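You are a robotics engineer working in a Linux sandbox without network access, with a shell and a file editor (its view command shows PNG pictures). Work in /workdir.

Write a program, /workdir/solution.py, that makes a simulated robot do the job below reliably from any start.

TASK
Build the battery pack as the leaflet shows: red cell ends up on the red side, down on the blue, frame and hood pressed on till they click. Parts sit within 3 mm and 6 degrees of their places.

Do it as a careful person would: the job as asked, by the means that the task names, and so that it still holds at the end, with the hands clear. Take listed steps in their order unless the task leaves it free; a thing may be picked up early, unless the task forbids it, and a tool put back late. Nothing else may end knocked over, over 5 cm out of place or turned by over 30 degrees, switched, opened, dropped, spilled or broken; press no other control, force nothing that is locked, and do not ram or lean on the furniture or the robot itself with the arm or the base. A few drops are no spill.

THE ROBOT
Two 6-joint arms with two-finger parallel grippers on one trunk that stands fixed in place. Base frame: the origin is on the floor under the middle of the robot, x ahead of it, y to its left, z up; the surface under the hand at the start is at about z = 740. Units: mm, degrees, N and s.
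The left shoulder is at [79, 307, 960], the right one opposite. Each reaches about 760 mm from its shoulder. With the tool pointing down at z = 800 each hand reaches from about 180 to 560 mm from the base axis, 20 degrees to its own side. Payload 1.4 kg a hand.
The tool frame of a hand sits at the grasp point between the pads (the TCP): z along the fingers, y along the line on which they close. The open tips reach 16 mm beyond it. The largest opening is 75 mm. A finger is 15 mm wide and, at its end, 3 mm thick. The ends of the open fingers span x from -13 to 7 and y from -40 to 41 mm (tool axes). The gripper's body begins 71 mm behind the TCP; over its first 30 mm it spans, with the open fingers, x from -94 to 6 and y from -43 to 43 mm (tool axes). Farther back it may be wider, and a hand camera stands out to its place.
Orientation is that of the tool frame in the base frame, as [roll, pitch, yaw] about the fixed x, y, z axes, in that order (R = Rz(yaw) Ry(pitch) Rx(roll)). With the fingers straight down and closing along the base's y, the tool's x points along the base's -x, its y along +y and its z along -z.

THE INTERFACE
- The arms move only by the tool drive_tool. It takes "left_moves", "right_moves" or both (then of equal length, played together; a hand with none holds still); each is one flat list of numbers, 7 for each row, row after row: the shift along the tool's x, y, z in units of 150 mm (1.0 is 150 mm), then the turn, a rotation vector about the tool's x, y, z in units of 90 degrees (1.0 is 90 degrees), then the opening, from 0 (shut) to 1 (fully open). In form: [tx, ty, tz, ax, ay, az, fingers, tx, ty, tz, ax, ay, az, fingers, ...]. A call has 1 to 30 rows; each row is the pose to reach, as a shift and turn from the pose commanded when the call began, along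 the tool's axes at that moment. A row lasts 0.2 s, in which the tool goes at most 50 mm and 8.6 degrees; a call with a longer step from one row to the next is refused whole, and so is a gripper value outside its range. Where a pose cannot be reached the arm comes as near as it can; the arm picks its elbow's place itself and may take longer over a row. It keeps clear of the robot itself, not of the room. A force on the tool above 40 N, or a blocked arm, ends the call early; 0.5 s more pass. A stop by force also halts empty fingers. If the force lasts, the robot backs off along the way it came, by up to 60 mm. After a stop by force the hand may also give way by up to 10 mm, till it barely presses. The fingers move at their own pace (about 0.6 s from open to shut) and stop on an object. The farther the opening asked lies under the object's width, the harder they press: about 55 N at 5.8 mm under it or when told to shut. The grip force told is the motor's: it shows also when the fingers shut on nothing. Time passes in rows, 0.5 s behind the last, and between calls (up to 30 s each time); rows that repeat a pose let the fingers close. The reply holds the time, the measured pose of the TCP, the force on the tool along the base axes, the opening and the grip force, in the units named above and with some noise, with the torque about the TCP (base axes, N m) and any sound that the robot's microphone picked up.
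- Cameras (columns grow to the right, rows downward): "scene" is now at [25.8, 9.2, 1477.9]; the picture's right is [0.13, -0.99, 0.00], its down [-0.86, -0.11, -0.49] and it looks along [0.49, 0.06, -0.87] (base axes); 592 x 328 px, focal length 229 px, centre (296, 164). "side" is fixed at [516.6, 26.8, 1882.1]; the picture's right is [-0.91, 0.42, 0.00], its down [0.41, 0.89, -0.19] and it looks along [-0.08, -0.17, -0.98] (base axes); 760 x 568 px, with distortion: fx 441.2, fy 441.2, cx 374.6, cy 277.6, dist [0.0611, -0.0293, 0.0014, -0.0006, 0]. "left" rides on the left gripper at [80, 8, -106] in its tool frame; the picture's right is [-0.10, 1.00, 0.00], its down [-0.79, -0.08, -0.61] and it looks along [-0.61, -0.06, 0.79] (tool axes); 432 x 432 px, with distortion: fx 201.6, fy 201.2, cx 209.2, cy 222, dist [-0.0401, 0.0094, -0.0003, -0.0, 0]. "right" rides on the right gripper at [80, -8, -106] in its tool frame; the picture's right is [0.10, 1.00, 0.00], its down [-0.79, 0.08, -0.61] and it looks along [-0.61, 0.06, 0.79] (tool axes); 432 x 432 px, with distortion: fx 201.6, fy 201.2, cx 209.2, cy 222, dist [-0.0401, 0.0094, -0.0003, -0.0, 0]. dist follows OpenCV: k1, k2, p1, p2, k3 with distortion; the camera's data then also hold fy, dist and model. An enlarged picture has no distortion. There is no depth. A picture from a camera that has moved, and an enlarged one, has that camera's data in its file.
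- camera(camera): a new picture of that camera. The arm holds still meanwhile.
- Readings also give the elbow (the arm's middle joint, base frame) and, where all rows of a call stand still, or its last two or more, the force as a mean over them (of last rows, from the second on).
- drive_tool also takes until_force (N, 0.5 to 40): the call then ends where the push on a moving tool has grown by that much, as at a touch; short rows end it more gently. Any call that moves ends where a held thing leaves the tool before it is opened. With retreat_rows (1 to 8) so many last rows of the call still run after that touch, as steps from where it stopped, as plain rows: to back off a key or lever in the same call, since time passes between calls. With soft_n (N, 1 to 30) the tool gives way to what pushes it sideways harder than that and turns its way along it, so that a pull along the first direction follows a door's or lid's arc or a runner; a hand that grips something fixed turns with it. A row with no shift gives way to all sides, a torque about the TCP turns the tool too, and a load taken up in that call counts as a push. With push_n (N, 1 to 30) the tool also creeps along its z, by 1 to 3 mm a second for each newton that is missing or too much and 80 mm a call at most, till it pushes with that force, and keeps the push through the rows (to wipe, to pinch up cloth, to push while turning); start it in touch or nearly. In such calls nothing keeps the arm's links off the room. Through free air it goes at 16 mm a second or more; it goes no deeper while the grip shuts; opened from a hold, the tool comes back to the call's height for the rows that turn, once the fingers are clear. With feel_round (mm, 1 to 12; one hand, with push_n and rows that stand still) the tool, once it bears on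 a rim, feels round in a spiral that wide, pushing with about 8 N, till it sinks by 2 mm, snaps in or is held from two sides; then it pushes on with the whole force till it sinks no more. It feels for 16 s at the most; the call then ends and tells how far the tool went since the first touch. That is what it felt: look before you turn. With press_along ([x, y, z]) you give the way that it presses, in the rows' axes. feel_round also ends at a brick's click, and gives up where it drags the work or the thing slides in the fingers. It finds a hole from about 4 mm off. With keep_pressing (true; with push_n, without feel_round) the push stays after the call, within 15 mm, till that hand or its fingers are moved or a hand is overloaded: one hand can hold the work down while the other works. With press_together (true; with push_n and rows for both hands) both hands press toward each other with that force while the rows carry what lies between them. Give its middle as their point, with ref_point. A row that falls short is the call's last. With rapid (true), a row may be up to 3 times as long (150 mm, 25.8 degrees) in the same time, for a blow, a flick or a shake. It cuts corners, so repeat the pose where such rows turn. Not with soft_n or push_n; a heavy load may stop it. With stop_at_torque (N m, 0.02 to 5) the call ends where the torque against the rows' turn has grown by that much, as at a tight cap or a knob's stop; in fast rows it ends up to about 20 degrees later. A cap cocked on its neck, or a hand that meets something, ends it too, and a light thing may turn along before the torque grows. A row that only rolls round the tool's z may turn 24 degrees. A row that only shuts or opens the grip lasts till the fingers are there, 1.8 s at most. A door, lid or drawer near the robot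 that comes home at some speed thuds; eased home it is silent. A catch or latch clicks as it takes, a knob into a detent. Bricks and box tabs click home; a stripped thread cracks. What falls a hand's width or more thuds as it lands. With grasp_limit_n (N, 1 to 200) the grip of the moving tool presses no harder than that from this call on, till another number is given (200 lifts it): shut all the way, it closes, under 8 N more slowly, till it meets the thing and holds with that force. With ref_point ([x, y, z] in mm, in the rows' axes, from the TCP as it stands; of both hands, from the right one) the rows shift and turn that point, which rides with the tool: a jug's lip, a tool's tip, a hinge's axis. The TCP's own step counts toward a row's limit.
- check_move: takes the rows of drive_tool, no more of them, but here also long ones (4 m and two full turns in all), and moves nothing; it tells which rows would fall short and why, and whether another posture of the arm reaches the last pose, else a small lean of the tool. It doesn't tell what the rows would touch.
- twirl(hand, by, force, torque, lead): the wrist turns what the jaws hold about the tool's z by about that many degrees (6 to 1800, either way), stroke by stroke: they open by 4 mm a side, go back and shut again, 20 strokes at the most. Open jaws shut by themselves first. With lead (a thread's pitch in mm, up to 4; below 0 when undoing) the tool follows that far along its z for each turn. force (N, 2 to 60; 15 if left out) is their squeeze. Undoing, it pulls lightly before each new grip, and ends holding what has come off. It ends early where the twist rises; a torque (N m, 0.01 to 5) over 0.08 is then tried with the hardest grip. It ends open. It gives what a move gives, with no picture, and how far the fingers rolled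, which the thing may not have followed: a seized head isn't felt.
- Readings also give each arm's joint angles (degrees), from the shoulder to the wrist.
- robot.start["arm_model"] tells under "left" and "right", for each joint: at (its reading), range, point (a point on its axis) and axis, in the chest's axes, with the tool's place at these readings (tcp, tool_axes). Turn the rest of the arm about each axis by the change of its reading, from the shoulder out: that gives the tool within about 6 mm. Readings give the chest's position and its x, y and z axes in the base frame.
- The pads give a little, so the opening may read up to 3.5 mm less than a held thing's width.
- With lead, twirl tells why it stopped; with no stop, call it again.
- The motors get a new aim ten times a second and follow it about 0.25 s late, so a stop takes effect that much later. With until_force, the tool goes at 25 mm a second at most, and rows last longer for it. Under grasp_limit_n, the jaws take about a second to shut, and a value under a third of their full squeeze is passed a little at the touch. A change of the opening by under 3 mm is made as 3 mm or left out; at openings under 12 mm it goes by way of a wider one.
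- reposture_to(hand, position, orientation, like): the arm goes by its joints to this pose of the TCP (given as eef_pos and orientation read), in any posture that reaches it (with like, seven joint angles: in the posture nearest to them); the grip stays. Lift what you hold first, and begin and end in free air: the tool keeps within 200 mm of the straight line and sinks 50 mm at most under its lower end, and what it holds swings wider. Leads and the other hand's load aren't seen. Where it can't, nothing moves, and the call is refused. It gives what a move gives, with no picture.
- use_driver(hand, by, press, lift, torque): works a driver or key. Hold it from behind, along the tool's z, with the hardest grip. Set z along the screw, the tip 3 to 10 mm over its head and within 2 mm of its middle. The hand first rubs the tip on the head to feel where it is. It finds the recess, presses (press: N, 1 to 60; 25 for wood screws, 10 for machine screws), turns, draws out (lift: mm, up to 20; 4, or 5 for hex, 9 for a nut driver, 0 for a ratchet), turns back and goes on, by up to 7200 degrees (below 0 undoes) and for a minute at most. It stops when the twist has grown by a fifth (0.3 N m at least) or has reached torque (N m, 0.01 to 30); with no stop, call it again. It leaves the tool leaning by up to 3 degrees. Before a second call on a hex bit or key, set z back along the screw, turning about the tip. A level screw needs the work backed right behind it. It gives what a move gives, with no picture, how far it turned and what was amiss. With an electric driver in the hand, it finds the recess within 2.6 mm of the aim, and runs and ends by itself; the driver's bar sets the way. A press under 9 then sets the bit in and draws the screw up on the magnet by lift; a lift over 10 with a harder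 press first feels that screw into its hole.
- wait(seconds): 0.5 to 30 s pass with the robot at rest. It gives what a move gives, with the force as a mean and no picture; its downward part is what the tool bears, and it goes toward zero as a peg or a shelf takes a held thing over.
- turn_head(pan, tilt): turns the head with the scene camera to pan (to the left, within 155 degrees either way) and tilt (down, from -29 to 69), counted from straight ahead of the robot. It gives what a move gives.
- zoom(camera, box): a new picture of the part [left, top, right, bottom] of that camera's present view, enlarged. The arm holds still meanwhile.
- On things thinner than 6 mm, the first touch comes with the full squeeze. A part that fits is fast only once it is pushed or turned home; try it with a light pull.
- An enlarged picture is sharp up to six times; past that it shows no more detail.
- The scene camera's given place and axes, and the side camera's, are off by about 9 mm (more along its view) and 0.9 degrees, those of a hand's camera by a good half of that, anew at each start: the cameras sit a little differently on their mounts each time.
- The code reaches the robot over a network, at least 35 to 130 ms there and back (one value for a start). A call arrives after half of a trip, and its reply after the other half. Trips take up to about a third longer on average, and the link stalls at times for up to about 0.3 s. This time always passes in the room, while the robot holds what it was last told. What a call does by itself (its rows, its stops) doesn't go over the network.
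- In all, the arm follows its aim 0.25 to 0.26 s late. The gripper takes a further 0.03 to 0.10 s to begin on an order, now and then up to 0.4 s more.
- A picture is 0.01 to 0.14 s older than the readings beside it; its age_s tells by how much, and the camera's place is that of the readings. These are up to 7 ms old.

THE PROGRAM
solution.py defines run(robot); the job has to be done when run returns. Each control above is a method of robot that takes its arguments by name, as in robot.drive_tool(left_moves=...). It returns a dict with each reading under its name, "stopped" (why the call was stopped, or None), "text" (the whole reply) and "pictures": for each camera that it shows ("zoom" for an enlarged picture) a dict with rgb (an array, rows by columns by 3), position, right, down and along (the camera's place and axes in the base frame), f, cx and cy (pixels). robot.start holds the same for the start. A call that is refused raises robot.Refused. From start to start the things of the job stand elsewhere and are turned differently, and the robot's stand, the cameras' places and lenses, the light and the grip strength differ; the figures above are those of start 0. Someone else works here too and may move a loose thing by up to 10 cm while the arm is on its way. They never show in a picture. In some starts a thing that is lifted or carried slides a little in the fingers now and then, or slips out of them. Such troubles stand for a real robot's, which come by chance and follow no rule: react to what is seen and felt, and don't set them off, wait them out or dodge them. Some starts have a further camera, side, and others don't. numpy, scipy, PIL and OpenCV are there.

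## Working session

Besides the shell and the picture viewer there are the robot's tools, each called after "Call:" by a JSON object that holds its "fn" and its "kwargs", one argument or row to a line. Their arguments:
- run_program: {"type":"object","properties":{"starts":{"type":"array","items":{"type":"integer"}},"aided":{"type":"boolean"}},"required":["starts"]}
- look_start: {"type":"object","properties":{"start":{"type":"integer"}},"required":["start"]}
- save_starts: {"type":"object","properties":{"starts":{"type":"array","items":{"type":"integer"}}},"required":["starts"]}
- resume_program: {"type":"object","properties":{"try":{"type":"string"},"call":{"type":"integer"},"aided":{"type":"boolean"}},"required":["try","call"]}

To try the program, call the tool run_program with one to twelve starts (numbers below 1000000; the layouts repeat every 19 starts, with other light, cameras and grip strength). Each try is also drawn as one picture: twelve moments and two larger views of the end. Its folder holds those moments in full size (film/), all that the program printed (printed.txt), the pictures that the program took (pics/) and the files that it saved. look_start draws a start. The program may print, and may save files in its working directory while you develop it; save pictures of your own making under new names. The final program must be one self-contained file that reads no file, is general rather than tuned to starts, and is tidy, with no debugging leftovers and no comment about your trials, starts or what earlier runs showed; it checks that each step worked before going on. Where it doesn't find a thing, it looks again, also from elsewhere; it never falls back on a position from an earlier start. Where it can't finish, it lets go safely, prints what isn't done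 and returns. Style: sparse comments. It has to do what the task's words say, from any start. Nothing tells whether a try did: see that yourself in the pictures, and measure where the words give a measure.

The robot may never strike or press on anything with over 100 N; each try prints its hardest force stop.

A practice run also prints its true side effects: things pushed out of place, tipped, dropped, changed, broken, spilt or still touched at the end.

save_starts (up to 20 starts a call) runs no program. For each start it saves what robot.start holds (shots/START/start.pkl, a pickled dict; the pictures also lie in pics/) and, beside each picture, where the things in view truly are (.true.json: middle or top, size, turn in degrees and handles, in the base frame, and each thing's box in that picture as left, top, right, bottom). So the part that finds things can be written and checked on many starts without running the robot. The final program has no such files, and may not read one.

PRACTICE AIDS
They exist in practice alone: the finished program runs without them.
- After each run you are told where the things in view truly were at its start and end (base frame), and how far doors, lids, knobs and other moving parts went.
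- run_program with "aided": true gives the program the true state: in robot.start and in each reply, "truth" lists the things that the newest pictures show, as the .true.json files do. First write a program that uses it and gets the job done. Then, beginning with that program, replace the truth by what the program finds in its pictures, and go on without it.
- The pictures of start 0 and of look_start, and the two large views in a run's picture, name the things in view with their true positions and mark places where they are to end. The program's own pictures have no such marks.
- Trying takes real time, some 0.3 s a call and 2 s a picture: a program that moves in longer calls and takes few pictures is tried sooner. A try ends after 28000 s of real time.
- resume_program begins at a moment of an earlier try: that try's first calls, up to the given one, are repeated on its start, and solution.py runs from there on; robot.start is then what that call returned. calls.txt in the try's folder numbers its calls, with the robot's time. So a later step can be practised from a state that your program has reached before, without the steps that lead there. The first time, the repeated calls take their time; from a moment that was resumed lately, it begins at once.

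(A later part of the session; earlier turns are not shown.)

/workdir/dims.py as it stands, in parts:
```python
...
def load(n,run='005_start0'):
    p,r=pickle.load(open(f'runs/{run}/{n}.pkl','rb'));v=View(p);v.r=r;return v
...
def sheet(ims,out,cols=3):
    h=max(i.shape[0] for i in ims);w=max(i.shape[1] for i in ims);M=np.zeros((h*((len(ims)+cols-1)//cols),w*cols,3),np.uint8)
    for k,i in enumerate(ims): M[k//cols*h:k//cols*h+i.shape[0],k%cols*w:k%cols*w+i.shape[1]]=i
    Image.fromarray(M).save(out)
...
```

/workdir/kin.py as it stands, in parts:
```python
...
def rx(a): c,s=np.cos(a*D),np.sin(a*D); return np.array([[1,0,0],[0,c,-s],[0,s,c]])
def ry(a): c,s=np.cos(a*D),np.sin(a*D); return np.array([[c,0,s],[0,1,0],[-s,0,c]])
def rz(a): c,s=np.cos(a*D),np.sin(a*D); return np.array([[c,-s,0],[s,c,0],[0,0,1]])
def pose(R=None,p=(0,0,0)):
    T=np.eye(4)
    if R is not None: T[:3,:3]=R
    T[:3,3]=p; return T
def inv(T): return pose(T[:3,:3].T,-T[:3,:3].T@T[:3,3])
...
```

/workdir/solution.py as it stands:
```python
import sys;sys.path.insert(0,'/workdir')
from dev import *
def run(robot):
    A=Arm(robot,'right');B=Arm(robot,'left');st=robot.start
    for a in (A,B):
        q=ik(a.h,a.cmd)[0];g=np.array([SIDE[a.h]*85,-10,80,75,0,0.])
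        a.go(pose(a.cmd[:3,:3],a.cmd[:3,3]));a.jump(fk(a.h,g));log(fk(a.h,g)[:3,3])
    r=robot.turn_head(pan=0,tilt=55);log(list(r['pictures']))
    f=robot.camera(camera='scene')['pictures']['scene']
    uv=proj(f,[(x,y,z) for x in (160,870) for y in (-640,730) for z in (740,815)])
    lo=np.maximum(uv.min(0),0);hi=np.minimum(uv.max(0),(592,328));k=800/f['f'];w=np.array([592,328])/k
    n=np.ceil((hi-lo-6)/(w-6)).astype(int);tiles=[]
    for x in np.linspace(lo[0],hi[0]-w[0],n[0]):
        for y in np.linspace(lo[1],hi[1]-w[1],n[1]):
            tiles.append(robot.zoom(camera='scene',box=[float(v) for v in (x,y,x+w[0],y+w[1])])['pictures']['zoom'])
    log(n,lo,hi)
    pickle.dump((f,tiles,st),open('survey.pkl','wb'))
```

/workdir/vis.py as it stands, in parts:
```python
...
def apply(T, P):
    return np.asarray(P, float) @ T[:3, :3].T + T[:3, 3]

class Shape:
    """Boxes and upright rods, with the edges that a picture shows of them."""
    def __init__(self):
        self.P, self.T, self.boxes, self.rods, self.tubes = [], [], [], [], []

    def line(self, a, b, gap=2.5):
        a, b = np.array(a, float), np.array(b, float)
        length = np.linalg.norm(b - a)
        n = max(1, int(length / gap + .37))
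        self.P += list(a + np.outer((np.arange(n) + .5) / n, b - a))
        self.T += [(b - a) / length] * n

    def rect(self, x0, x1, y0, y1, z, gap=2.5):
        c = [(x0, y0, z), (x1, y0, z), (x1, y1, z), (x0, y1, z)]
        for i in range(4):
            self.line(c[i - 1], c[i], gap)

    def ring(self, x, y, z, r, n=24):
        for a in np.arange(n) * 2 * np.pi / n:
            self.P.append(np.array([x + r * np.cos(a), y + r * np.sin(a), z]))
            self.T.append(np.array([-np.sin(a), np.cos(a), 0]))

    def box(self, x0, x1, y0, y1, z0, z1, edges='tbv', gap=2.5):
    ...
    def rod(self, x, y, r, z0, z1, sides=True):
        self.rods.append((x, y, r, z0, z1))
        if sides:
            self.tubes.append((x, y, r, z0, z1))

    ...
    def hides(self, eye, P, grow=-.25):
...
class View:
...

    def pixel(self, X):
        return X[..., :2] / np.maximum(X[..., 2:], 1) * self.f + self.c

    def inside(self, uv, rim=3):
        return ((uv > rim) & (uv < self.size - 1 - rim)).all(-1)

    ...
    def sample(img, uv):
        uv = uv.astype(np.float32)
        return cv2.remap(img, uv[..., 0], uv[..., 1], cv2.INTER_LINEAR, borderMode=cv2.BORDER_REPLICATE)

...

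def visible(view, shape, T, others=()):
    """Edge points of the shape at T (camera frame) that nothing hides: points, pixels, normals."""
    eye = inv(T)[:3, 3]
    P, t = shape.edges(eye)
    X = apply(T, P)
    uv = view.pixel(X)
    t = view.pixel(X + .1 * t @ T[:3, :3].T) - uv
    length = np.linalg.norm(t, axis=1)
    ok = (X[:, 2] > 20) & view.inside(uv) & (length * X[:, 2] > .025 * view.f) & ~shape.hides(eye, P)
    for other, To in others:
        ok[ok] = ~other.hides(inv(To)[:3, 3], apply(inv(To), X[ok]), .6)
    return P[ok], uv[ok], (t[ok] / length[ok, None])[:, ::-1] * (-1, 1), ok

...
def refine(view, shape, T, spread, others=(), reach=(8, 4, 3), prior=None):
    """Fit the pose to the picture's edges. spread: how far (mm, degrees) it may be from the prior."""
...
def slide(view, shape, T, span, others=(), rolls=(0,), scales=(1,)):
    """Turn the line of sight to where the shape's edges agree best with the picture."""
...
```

View /tmp/a.png

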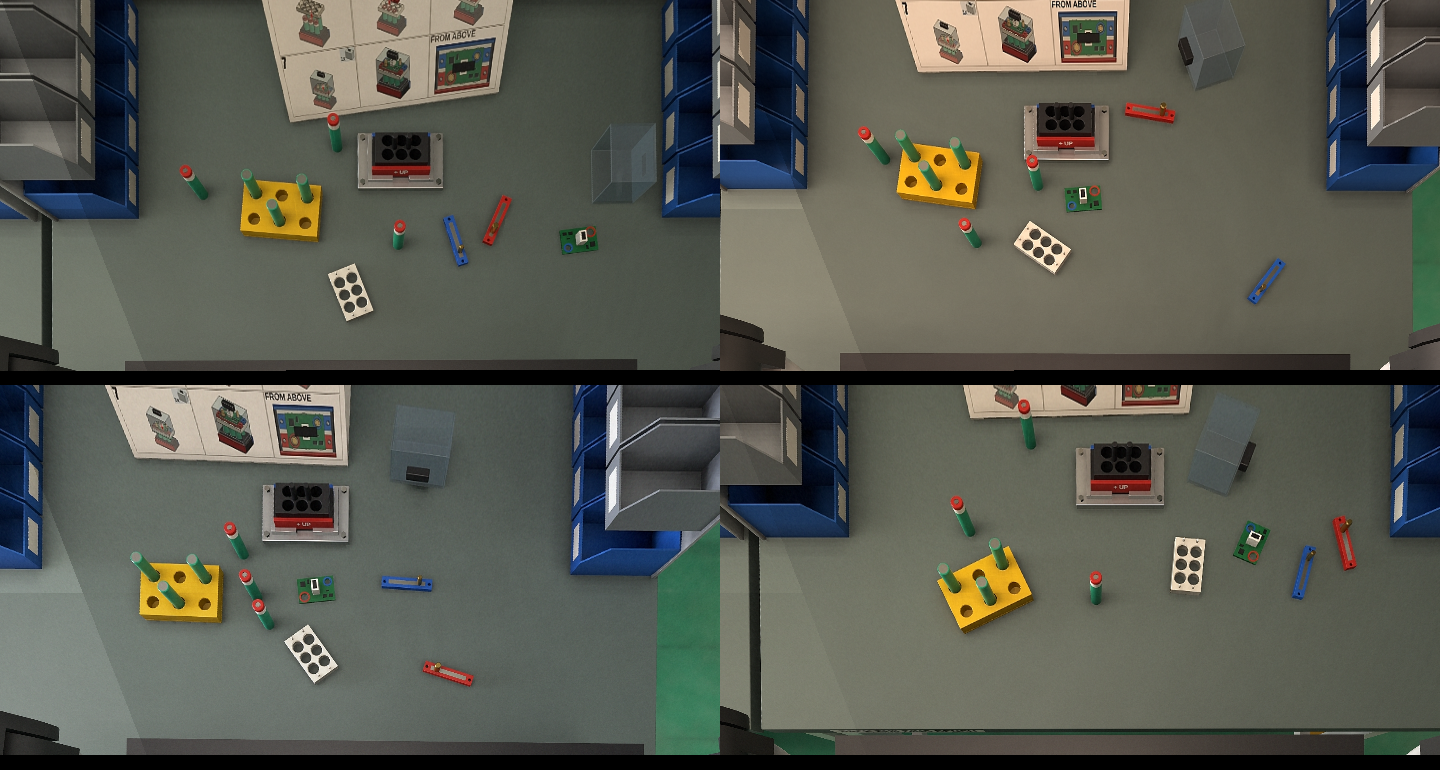

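```bash
cd /workdir
python3 - <<'EOF'
import re
s=open('vis.py').read()
s=s.replace("""        self.P, self.T, self.boxes, self.rods, self.tubes = [], [], [], [], []
""","""        self.P, self.T, self.boxes, self.rods, self.tubes, self.paints = [], [], [], [], [], []

    def paint(self, colour, weight, points, normals=(0, 0, 1)):
        points = np.array(points, float)
        self.paints.append((colour, weight, points, np.broadcast_to(normals, points.shape)))
""")
s=s.replace("""    def pixel(self, X):""","""    def colours(self, white):
        \"\"\"How much each pixel looks like each colour, given the colour of the bench top.\"\"\"
        r, g, b = np.moveaxis(self.img / white.astype(np.float32) + .08, 2, 0)
        s = (r + g + b) / 3

        def ramp(x, lo, hi):
            return np.clip((x - lo) / (hi - lo), 0, 1).astype(np.float32)
        grey = ramp((np.maximum(np.maximum(r, g), b) - np.minimum(np.minimum(r, g), b)) / s, .42, .28)
        tint = (b - r) / s
        return dict(red=ramp((r - 1.25 * np.maximum(g, b)) / s, .15, .5),
                    blue=ramp((b - np.maximum(r, g)) / s, .22, .5),
                    green=ramp((g - r) / s, .25, .5) * ramp((g - b) / s, -.12, 0),
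                    yellow=ramp((g - b) / s, .3, .55) * ramp((r - g) / s, 0, .15),
                    white=ramp(s, 1.35, 1.7) * grey, black=ramp(s, .75, .6) * grey,
                    clear=ramp(tint, .05, .13) * ramp(tint, .55, .4) * ramp((b - g) / s, -.01, .04),
                    bench=ramp(np.hypot(r - g, b - g) / s, .13, .08) * ramp(s, .55, .65) * ramp(s, 1.6, 1.45))

    def pixel(self, X):""")
s=s.replace("""def visible(view""","""def painted(view, maps, shape, poses):
    \"\"\"How well the colours in the picture agree with the shape at each of these poses (camera frame).\"\"\"
    total = np.zeros(len(poses))
    for colour, weight, P, N in shape.paints:
        X = np.einsum('nij,mj->nmi', poses[:, :3, :3], P) + poses[:, None, :3, 3]
        facing = (np.einsum('nij,mj->nmi', poses[:, :3, :3], N) * X).sum(2) < -.15 * np.linalg.norm(X, axis=2)
        uv = view.pixel(X)
        u, v = np.moveaxis(np.clip(np.round(uv), 0, view.size - 1).astype(int), 2, 0)
        seen = facing & view.inside(uv, 0)
        total += weight * ((maps[colour][v, u] * seen).sum(1) + .2) / (seen.sum(1) + .5)
    return total

def visible(view""")
open('vis.py','w').write(s)
EOF
cat > parts.py <<'EOF'
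from vis import *

# Part frames: x across, y along, z up from the underside. The pack's frame lies on the bench, blue side at +x.
TABLE = 740.
POCKETS = [(x, y) for x in (-13, 13) for y in (-26, 0, 26)]
PINS = [(x, y) for x in (-13, 13) for y in (-44, 44)]
STUD = 24.

def grid(xs, ys, zs):
    return np.array(np.meshgrid(xs, ys, zs, indexing='ij'), float).reshape(3, -1).T

def circle(x, y, r, zs, n=12):
    a = np.arange(n) * 2 * np.pi / n
    return np.array([(x + r * np.cos(b), y + r * np.sin(b), z) for z in zs for b in a])

def border(x, y, z):
    return np.r_[grid((-x, x), np.linspace(-y, y, 9), z), grid(np.linspace(-x, x, 5), (-y, y), z)]

def base_shape():
    s = Shape()
    s.box(-54.1, 54.1, -84.2, 84.2, 0, 10, 't', 4)
    s.box(-34.9, -28.5, -56, 56, 14.2, 33.8)
    s.box(28.5, 34.9, -56, 56, 14.2, 33.8, 'tv')
    s.box(-28.5, 28.5, -55, 55, 10, 33, '')
    s.box(-28.4, 28.4, -50, 50, 33.8, 43.7, 'tv')
    for x, y in POCKETS:
        s.ring(x, y, 43.7, 10.9, 18)
    for k in (-1, 1):
        s.rod(0, 13 * k, 5, 43.7, 71)
        s.ring(0, 13 * k, 72, 4.4, 10)
        s.line((-43.5, 64.5 * k, 19.5), (43.5, 64.5 * k, 19.5), 4)
        s.box(-43.5, 43.5, 57 * k, 64.5 * k, 10, 19.5, '')
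        for j in (-16, 16):
            s.box(36 * k, 43.5 * k, j, j * 4.03, 10, 19.5, '')
            s.line((43.5 * k, j, 19.5), (43.5 * k, j * 4.03, 19.5), 4)
            s.line((43.5 * k, j, 19.5), (36 * k, j, 19.5))
            s.line((43.5 * k, j, 19.5), (43.5 * k, j, 10))
    s.paint('black', .5, grid(range(-24, 25, 8), range(-45, 46, 9), 44))
    s.paint('red', .5, grid((-34, -31), range(-52, 53, 8), 33.8))
    s.paint('red', -.3, border(47, 70, 12))
    return s

def cell_shape():
    s = Shape()
    s.rod(0, 0, 10.55, 1, 69)
    for z, r, n in ((.1, 9.9, 24), (0, 8.7, 16), (55.7, 10.55, 28), (63.9, 10.55, 28), (69.9, 9.8, 24), (70, 4.6, 10)):
        s.ring(0, 0, z, r, n)
    side = circle(0, 0, 10.5, range(4, 53, 6))
    s.paint('green', .7, side, side * (1, 1, 0) / 10.5)
    s.paint('red', .3, circle(0, 0, 7.5, [70]))
    s.paint('green', -.3, circle(0, 0, 5, [0]), (0, 0, -1))
    s.paint('green', -.2, circle(0, 0, 7.5, [70]))
    return s

def frame_shape():
    s = Shape()
    s.box(-28.5, 28.5, -50, 50, 0, 12)
    for x, y in POCKETS:
        s.ring(x, y, 12, 12.3, 20)
    for x, y in PINS:
        s.rod(x, y, 2, 12, 18)
        s.ring(x, y, 19, 1.2, 6)
    s.paint('white', 1, np.r_[border(26, 47, 12), grid(0, (-40, -13, 13, 40), 12)])
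    s.paint('white', -.5, border(39, 60, 6))
    s.paint('white', -.5, [(x, y, 6) for x, y in POCKETS])
    return s

def bar_shape(colour, r):
    s = Shape()
    s.box(-10, 10, -49.5, 49.5, 0, 8)
    s.rect(-4.1, 4.1, -35.6, 35.6, 8)
    for y in (-44, 44):
        s.ring(0, y, 8, 2.9, 10)
    s.rod(0, STUD, r, 8, 26.5)
    s.ring(0, STUD, 28, r - 1.5, 14)
    s.ring(0, STUD, 26.5, r, 14)
    s.paint(colour, 1, border(7.5, 47, 8))
    s.paint(colour, -.7, border(18, 58, 4))
    s.paint('yellow', .15, [(0, STUD, z) for z in (16, 20, 24, 28)])
    return s

def board_shape():
    s = Shape()
    s.box(-24, 24, -36, 36, 0, 3)
    s.box(-10.9, 10.9, -6.8, 6.8, 3, 18.8, gap=2)
    s.rect(-8, 8, -4, 4, 18.8, 2)
    for x, y, r, colour in ((-13, STUD, 7.5, 'red'), (13, -STUD, 6, 'blue')):
        s.ring(x, y, 3, r, 16)
        s.ring(x, y, 3, r + 2.9, 20)
        s.paint(colour, .2, circle(x, y, r + 1.5, [3]))
    s.paint('green', .7, border(22, 34, 3))
    s.paint('green', -.6, border(30, 42, 2))
    s.paint('white', .1, border(9.5, 5.5, 18.8))
    return s

def hood_shape():
    s = Shape()
    s.box(-32.5, 32.5, -54, 54, 0, 83, gap=3)
    s.box(-5, 5, -20.2, 20.2, 83, 99, gap=2)
    s.walls = s.boxes[1:] + [[[-32.5, -54, 80.5], [32.5, 54, 83]]]
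    s.walls += [[[x, -54, 0], [x + 2.5, 54, 83]] for x in (-32.5, 30)]
    s.walls += [[[-32.5, y, 0], [32.5, y + 2.5, 83]] for y in (-54, 51.5)]
    for k in (-1, 1):
        s.paint('clear', .4, grid(31 * k, np.linspace(-50, 50, 7), np.linspace(4, 79, 5)), (k, 0, 0))
        s.paint('clear', .2, grid(np.linspace(-29, 29, 5), 52 * k, np.linspace(4, 79, 5)), (0, k, 0))
    s.paint('black', .2, grid(0, range(-16, 17, 4), 98))
    s.paint('black', -.2, grid(0, range(-16, 17, 4), -15), (0, 0, -1))
    return s

def holder_shape():
    s = Shape()
    s.box(-50, 50, -75, 75, 0, 22, gap=4)
    s.paint('yellow', 1, np.r_[border(47, 72, 22), border(8, 65, 22)])
    s.paint('yellow', -.7, border(66, 90, 11))
    return s

SHAPES = dict(base=base_shape(), cell=cell_shape(), frame=frame_shape(), red=bar_shape('red', 6),
              blue=bar_shape('blue', 4.5), board=board_shape(), hood=hood_shape(), holder=holder_shape())

class Thing:
    def __init__(self, kind, T, shape=None):
        self.kind, self.T, self.shape = kind, T, shape or SHAPES[kind]
EOF
cat > survey.py <<'EOF'
from parts import *

def stitch(full, tiles):
    """One large picture from enlarged parts of the head camera's view."""
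    f = tiles[0]['f']
    k = f / full['f']
    size = np.round(np.array(full['rgb'].shape[1::-1]) * k).astype(int)
    out = cv2.resize(full['rgb'], tuple(size), interpolation=cv2.INTER_LINEAR).astype(np.float32)
    coarse = out.copy()
    cx, cy = full['cx'] * k, full['cy'] * k
    for t in tiles:
        s = f / t['f']
        M = np.array([[s, 0, cx - t['cx'] * s], [0, s, cy - t['cy'] * s]])
        part = cv2.warpAffine(t['rgb'].astype(np.float32), M, tuple(size), borderValue=(-1e4,) * 3)
        ok = part[..., 0] >= 0
        out[ok] = part[ok] * np.median((coarse[ok] + 1) / (part[ok] + 1), axis=0)
    return dict(full, rgb=np.clip(out, 0, 255).astype(np.uint8), f=f, cx=cx, cy=cy)

def turned(xy, yaws, rest):
    poses = np.array([pose(rz(a), (0, 0, TABLE)) @ rest for a in yaws])
    poses = np.repeat(poses[None], len(xy), 0)
    poses[..., :2, 3] += np.asarray(xy)[:, None]
    return poses.reshape(-1, 4, 4)

def loose(T, shift, yaw, firm=.3):
    """Spread of a pose that may slide and turn on the bench, in the thing's own axes."""
    up = np.abs(T[2, :3]) > .7
    return np.r_[np.where(up, firm, shift), np.where(up, yaw, firm)]

class Survey:
    """What the head camera shows on the bench."""
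    STEP = 4.

    def __init__(self, view):
        self.view, self.eye = view, inv(view.cam)
        self.xs, self.ys = np.arange(170, 900, self.STEP), np.arange(-760, 800, self.STEP)
        self.xy = grid(self.xs, self.ys, 0)[:, :2].reshape(len(self.xs), -1, 2)
        self.white = np.median(self.plan(view.img, 0)[15:100, 90:290].reshape(-1, 3), axis=0)
        self.maps = view.colours(self.white)
        bench = cv2.morphologyEx((self.plan(self.maps['bench'], 0) > .5).astype(np.uint8), cv2.MORPH_OPEN, np.ones((5, 5)))
        _, label = cv2.connectedComponents(bench, connectivity=4)
        self.bare = label == np.bincount(label[label > 0]).argmax()
        self.walls = self.find_leaflet() + self.find_bins()
        hull = cv2.convexHull(cv2.findNonZero(self.bare.astype(np.uint8)))
        self.bench = cv2.fillConvexPoly(np.zeros(bench.shape, np.uint8), hull, 1) > 0
        for wall in self.walls:
            self.bench &= ~self.covered(wall, 0)

    def plan(self, img, z):
        X = np.dstack([self.xy, np.full(self.xy.shape[:2], TABLE + z)])
        uv = self.view.pixel(apply(self.eye, X))
        return (self.view.sample(img, uv).T * self.view.inside(uv, 0).T).T

    def covered(self, thing, z):
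        X = np.c_[self.xy.reshape(-1, 2), np.full(self.xy[..., 0].size, TABLE + z)]
        back = inv(thing.T)
        return thing.shape.hides(apply(back, self.view.cam[:3, 3]), apply(back, X), 2).reshape(self.xy.shape[:2])

    def blobs(self, colour, least):
        mask = cv2.morphologyEx((self.plan(self.maps[colour], 0) > .4).astype(np.uint8), cv2.MORPH_CLOSE, np.ones((3, 3)))
        n, label, stats, _ = cv2.connectedComponentsWithStats(mask)
        return [self.xy[label == i] for i in range(1, n) if stats[i, 4] * self.STEP ** 2 > least]

    def find_leaflet(self):
        found = [b for b in self.blobs('white', 7000) if b[:, 0].max() > 880 and abs(b[:, 1].mean()) < 450]
        if not found:
            return []
        b = max(found, key=len)
        foot = np.array([(b[b[:, 1] == y, 0].min(), y) for y in np.unique(b[:, 1])])
        slope, x0 = max(((s, x - s * y) for s in np.arange(-.3, .3, .01) for x, y in foot[::6]),
                        key=lambda c: (np.abs(foot[:, 0] - c[0] * foot[:, 1] - c[1]) < 5).sum())
        y = foot[np.abs(foot[:, 0] - slope * foot[:, 1] - x0) < 7, 1]
        s = Shape()
        s.box(0, 200, -np.ptp(y) / 2 - 4, np.ptp(y) / 2 + 4, -10, 300, '')
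        mid = (y.min() + y.max()) / 2
        return [Thing('wall', pose(rz(-np.arctan(slope) / D) @ ry(24), (x0 + slope * mid, mid, TABLE)), s)]

    def find_bins(self):
        walls = []
        for side in (-1, 1):
            found = [b for b in self.blobs('blue', 4000) if side * b[:, 1].mean() > 250]
            if found:
                b = np.vstack(found)
                x, y = np.percentile(b[:, 0], .5) - 4, side * (np.percentile(side * b[:, 1], 1) - 4)
                s = Shape()
                for back, top in ((0, 85), (20, 175), (120, 240)):
                    s.box(0, 500, side * back, side * 350, 0, top, '')
                walls.append(Thing('wall', pose(None, (x, y, TABLE)), s))
        return walls

    def search(self, kind, rest, colour, size, yaws, least, taken, count=1):
        """The best places for one way that a part can rest."""
        shape, found = SHAPES[kind], []
        mid = rest[:3, :3] @ (np.mean(shape.boxes[0], 0) if shape.boxes else (0, 0, 35)) + rest[:3, 3]
        rest = pose(None, (-mid[0], -mid[1], 0)) @ rest
        k = int(size / self.STEP) | 1
        dense = cv2.blur(self.plan(self.maps[colour], mid[2]), (k, k)) * self.bench
        for other in taken:
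            dense = dense * ~self.covered(other, mid[2])
        peak = (dense > .08) & (dense > .8 * cv2.dilate(dense, np.ones((k, k))))
        xy = self.xy[peak][np.argsort(-dense[peak])[:1500]]
        if not len(xy):
            return []
        poses = turned(xy, yaws, rest)
        score = painted(self.view, self.maps, shape, self.eye @ poses)
        spots = np.repeat(xy, len(yaws), 0)
        while len(found) < count and score.max() > least:
            i = score.argmax()
            near = np.linalg.norm(spots - spots[i], axis=1) < size * .7
            tries = [i]
            if kind == 'hood':
                a = np.arange(len(score)) % len(yaws)
                tries = [np.where(near & (a // 3 == j), score, -1).argmax() for j in range(len(yaws) // 3)]
            fits = []
            for j in tries:
                T = self.eye @ poses[j]
                if kind == 'hood':
                    T = slide(self.view, shape, T, 14)
                T, q, _ = refine(self.view, shape, T, loose(poses[j], 6, 6), reach=(6, 4, 3), prior=self.eye @ poses[j] @ pose(
                    None, (inv(poses[j]) @ self.view.cam @ T)[:3, 3] * (np.abs(poses[j][2, :3]) < .7)))
                fits.append((q + painted(self.view, self.maps, shape, T[None])[0], q, T))
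            total, q, T = max(fits, key=lambda c: c[0])
            found.append(Thing(kind, self.view.cam @ T))
            found[-1].score = (score[i], q)
            score[near] = -1
        return found

    def find_base(self):
        return self.search('base', pose(), 'black', 60, range(-180, 180, 6), .6, [])

    def find_parts(self, taken):
        turns = range(0, 360, 6)
        found = self.search('holder', pose(), 'yellow', 90, range(0, 180, 4), .55, [])
        found += self.search('cell', pose(), 'green', 20, [0], .6, [], 6)
        found += self.search('cell', pose(rx(180), (0, 0, 74)), 'green', 20, [0], .6, [], 6)
        found += self.search('frame', pose(), 'white', 60, range(0, 180, 4), .5, taken)
        found += self.search('board', pose(), 'green', 50, turns, .45, taken)
        for bar in ('red', 'blue'):
            found += self.search(bar, pose(), bar, 50, range(0, 360, 4), .55, taken)
        found += self.search('hood', pose(ry(90), (0, 0, 32.5)), 'clear', 70, range(0, 360, 10), .5, taken)
        return found
EOF
cat > truth.py <<'EOF'
import json,glob
from parts import *
BASES={0:(580,-40),1:(580,10),2:(580,-90),3:(630,-140),4:(630,60),5:(680,60),6:(630,60),7:(630,-40),8:(680,-40),9:(630,160),10:(680,-40),11:(630,-90),12:(580,-40),13:(630,-140),14:(630,160),15:(630,60),16:(580,-40),17:(630,10),18:(630,60)}
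def conv(t):
    n,c,y=t['name'],t['centre'],t['yaw'];p=(c[0],c[1],740)
    if 'cell' in n and 'holder' not in n: return Thing('cell',pose(rx(180),(c[0],c[1],814)) if t['tilt']>90 else pose(None,p))
    for k,kind,a in (('holder','holder',90),('frame','frame',90),('red bus','red',90),('blue bus','blue',-90),('board','board',90)):
        if k in n: return Thing(kind,pose(rz(y+a),p))
    if 'hood' in n: return Thing('hood',pose(rz(y-90)@ry(90),(c[0],c[1],772.5))@pose(None,(0,0,-49.5)))
def truth(s):
    seen={}
    for f in sorted(glob.glob(f'/workdir/shots/{s%19}/pics/*.true.json')):
        for t in json.load(open(f))['things']: seen[(t['name'],tuple(t['centre']))]=t
    out=[x for x in map(conv,seen.values()) if x]+[Thing('base',pose(None,(*BASES[s%19],740)))]
    if not any(t.kind=='holder' for t in out):
        c=[t for t in seen.values() if 'cell' in t['name'] and t['tilt']>90];m=np.mean([t['centre'] for t in c],0);R=rz(c[0]['yaw']+90)
        out.append(Thing('holder',pose(R,(m[0],m[1],740))@pose(None,(-8.3,0,0))))
    return out
EOF
cat > ts.py <<'EOF'
from survey import *
from truth import truth
import pickle,sys,time,glob
from dims import sheet,draw
ims=[]
for fn in sys.argv[1:]:
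    s=int(fn.split('start')[1].split('/')[0]);f,tiles,st=pickle.load(open(fn+'/survey.pkl','rb'));t0=time.time()
    S=Survey(View(stitch(f,tiles)));b=S.find_base();found=b+S.find_parts(b);tr=truth(s);out=[]
    d0=b[0].T[:2,3]-[t for t in tr if t.kind=='base'][0].T[:2,3] if b else 0
    for t in found:
        c=min([u for u in tr if u.kind==t.kind],key=lambda u:np.linalg.norm(u.T[:3,3]-t.T[:3,3]));e=np.linalg.norm(t.T[:2,3]-c.T[:2,3]-d0)
        a=Rot.from_matrix(t.T[:3,:3]@c.T[:3,:3].T).magnitude()/D
        if t.kind in('frame','holder'):a=min(a,180-a)
        out.append(f"{t.kind[:2]}{'!!' if e>9 or a>4 else ''}:{e:.0f}/{a:.0f}({t.score[0]*10:.0f},{t.score[1]*10:.0f})")
    print(s,len(found),'%.0fs'%(time.time()-t0),np.round(d0),' '.join(out),[np.round(w.T[:2,3]).tolist() for w in S.walls])
    im=S.plan(S.view.img,0).astype(np.uint8);im[~S.bench]//=2;im[S.bare,2]=160;ims.append(im[::-1,::-1])
sheet(ims,'/tmp/a.png',4)
EOF
python3 ts.py runs/006_start*
```

```text
19 10 6s 0 ho:7/0(9,7) ce:8/0(7,7) ce:7/0(7,7) ce!!:22/180(7,5) ce!!:12/180(6,7) fr:6/0(10,7) bo:6/1(8,8) re:6/0(11,7) bl:6/0(10,7) ho:7/0(9,7) [[691.0, -28.0], [466.0, -560.0], [462.0, 480.0]]
20 10 7s 0 ho:2/0(9,8) ce:2/0(8,7) ce:2/0(7,8) ce!!:4/180(6,7) ce!!:4/180(6,7) fr:5/1(9,7) bo:4/1(9,7) re:3/1(11,8) bl:4/0(10,7) ho:4/1(8,6) [[677.0, -64.0], [470.0, -516.0], [470.0, 536.0]]
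21 10 5s 0 ho!!:9/1(9,7) ce!!:11/0(7,7) ce:7/0(6,7) ce!!:208/180(6,2) ce!!:10/180(6,7) fr:9/0(9,7) bo:4/1(10,7) re:7/0(11,8) bl:6/1(10,8) ho:2/0(8,5) [[727.0, 6.0], [482.0, -620.0], [462.0, 448.0]]
22 10 6s 0 ho!!:9/0(9,8) ce!!:11/0(8,8) ce:7/0(7,8) ce!!:3/180(7,6) ce!!:5/180(6,7) fr!!:12/0(10,7) bo:9/0(8,8) re!!:10/0(10,7) bl!!:12/0(10,8) ho!!:12/1(9,5) [[763.0, -226.0], [530.0, -676.0], [526.0, 380.0]]
23 9 6s 0 ho:5/0(9,7) ce:7/0(8,8) ce:3/0(7,8) ce!!:9/180(6,6) fr:7/0(10,6) bo:7/0(7,8) re!!:9/0(11,7) bl!!:11/0(10,8) ho!!:11/0(9,6) [[761.0, 156.0], [518.0, -448.0], [522.0, 584.0]]
24 10 6s 0 ho!!:21/0(9,8) ce!!:24/0(8,7) ce!!:18/0(7,8) ce!!:18/0(7,7) ce!!:17/180(6,7) fr!!:18/1(10,6) bo!!:18/1(9,8) re!!:18/1(11,7) bl!!:19/0(10,8) ho!!:20/0(9,6) [[782.0, 60.0], [562.0, -440.0], [582.0, 608.0]]
25 9 5s 0 ho!!:12/0(9,7) ce!!:10/0(7,8) ce!!:13/0(7,7) ce!!:5/180(6,6) fr!!:15/1(9,7) bo!!:16/0(7,7) re!!:13/0(11,8) bl!!:16/0(10,7) ho!!:16/1(9,5) [[747.0, -26.0], [534.0, -456.0], [526.0, 588.0]]
26 9 6s 0 ho!!:17/1(9,6) ce!!:20/0(8,8) ce!!:9/0(6,7) ce!!:16/180(6,6) fr:8/0(9,8) bo:7/0(9,7) re:5/0(11,7) bl:4/0(10,8) ho!!:14/0(9,5) [[755.0, 38.0], [526.0, -568.0], [518.0, 508.0]]
27 11 5s 0 ho!!:22/0(9,7) ce!!:18/0(8,8) ce!!:19/0(8,7) ce!!:20/0(7,8) ce!!:26/180(7,7) ce!!:33/180(6,5) fr!!:23/0(10,8) bo!!:26/1(9,7) re!!:28/0(11,7) bl!!:34/1(10,7) ho!!:24/1(9,6) [[774.0, -18.0], [562.0, -596.0], [546.0, 472.0]]
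28 11 5s 0 ho!!:12/0(9,8) ce!!:13/0(7,8) ce!!:11/0(7,8) ce!!:12/0(6,7) ce!!:13/180(6,7) ce!!:13/180(6,7) fr!!:10/0(10,7) bo!!:12/0(10,8) re!!:10/1(10,8) bl!!:13/1(10,8) ho!!:17/1(8,7) [[751.0, 280.0], [518.0, -380.0], [530.0, 672.0]]
29 11 7s 0 ho!!:20/0(9,5) ce!!:28/0(8,8) ce!!:34/0(8,7) ce!!:11/180(7,6) ce!!:24/180(7,6) ce!!:761/180(6,0) fr!!:22/0(10,7) bo!!:26/1(8,8) re!!:27/0(11,7) bl!!:24/0(10,7) ho!!:29/0(9,6) [[845.0, -20.0], [594.0, -576.0], [594.0, 500.0]]
30 8 5s 0 ho:8/1(9,7) ce!!:10/0(8,7) ce!!:10/0(6,7) fr:6/1(9,6) bo:4/0(9,7) re!!:13/1(10,7) bl:3/0(10,8) ho:6/1(9,6) [[776.0, 64.0], [522.0, -624.0], [530.0, 444.0]]
```

View /tmp/a.png

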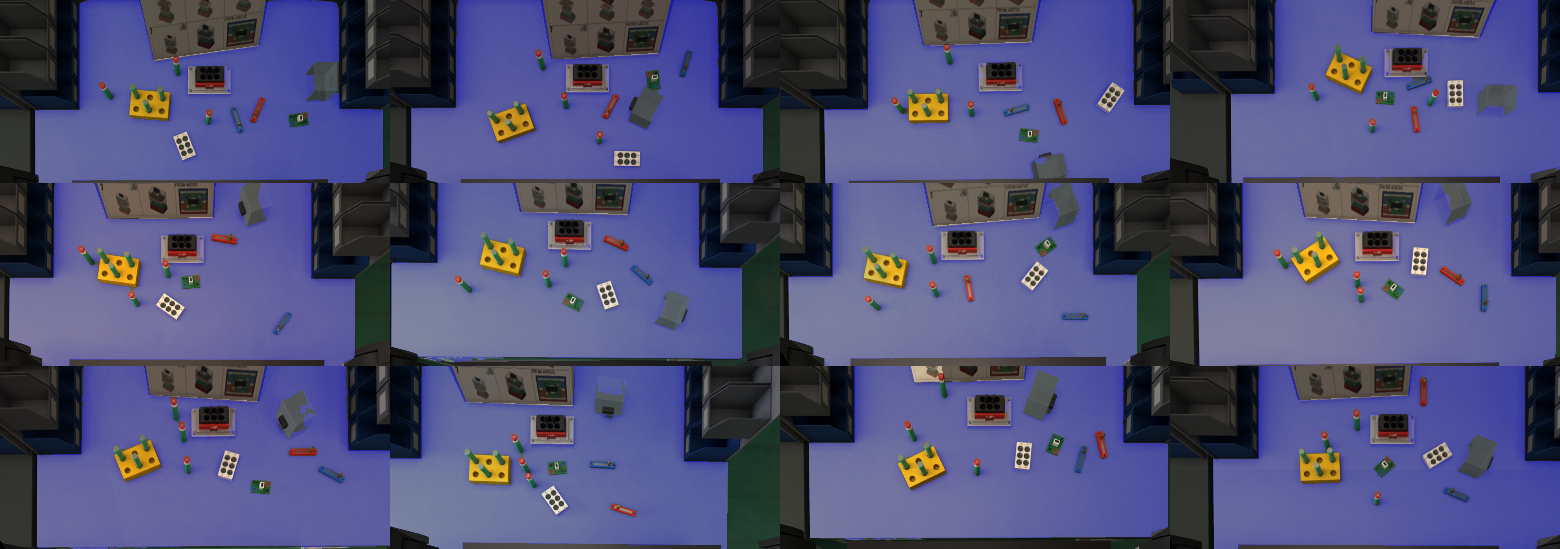

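```bash
cd /workdir; ls -la
```

```text
total 112
drwxr-xr-x  7 agent agent  4096 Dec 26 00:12 .
drwxr-xr-x 22 root  root   4096 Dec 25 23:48 ..
drwxr-xr-x  2 agent agent  4096 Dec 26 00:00 __pycache__
-rw-r--r--  1 agent agent  1118 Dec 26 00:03 d2.py
-rw-r--r--  1 agent agent  1037 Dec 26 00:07 d3.py
-rw-r--r--  1 agent agent   437 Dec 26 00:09 d4.py
-rw-r--r--  1 agent agent  2512 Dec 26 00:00 dev.py
-rw-r--r--  1 agent agent  5637 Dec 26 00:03 dims.py
-rw-r--r--  1 agent agent  1751 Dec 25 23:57 kin.py
-rw-r--r--  1 agent agent   765 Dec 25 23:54 lay.py
-rw-r--r--  1 agent agent   525 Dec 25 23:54 mont.py
-rw-r--r--  1 agent agent  4807 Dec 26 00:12 parts.py
drwxr-xr-x  2 agent agent  4096 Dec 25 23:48 pics
drwxr-xr-x 18 agent agent  4096 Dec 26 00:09 runs
drwxr-xr-x 21 agent agent  4096 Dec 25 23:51 shots
-rw-r--r--  1 agent agent   954 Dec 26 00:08 solution.py
drwxr-xr-x  3 agent agent  4096 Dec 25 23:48 start0
-rw-r--r--  1 agent agent  7329 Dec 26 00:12 survey.py
-rw-r--r--  1 agent agent  1330 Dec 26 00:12 truth.py
-rw-r--r--  1 agent agent  1071 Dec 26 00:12 ts.py
-rw-r--r--  1 agent agent 10774 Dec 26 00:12 vis.py
```

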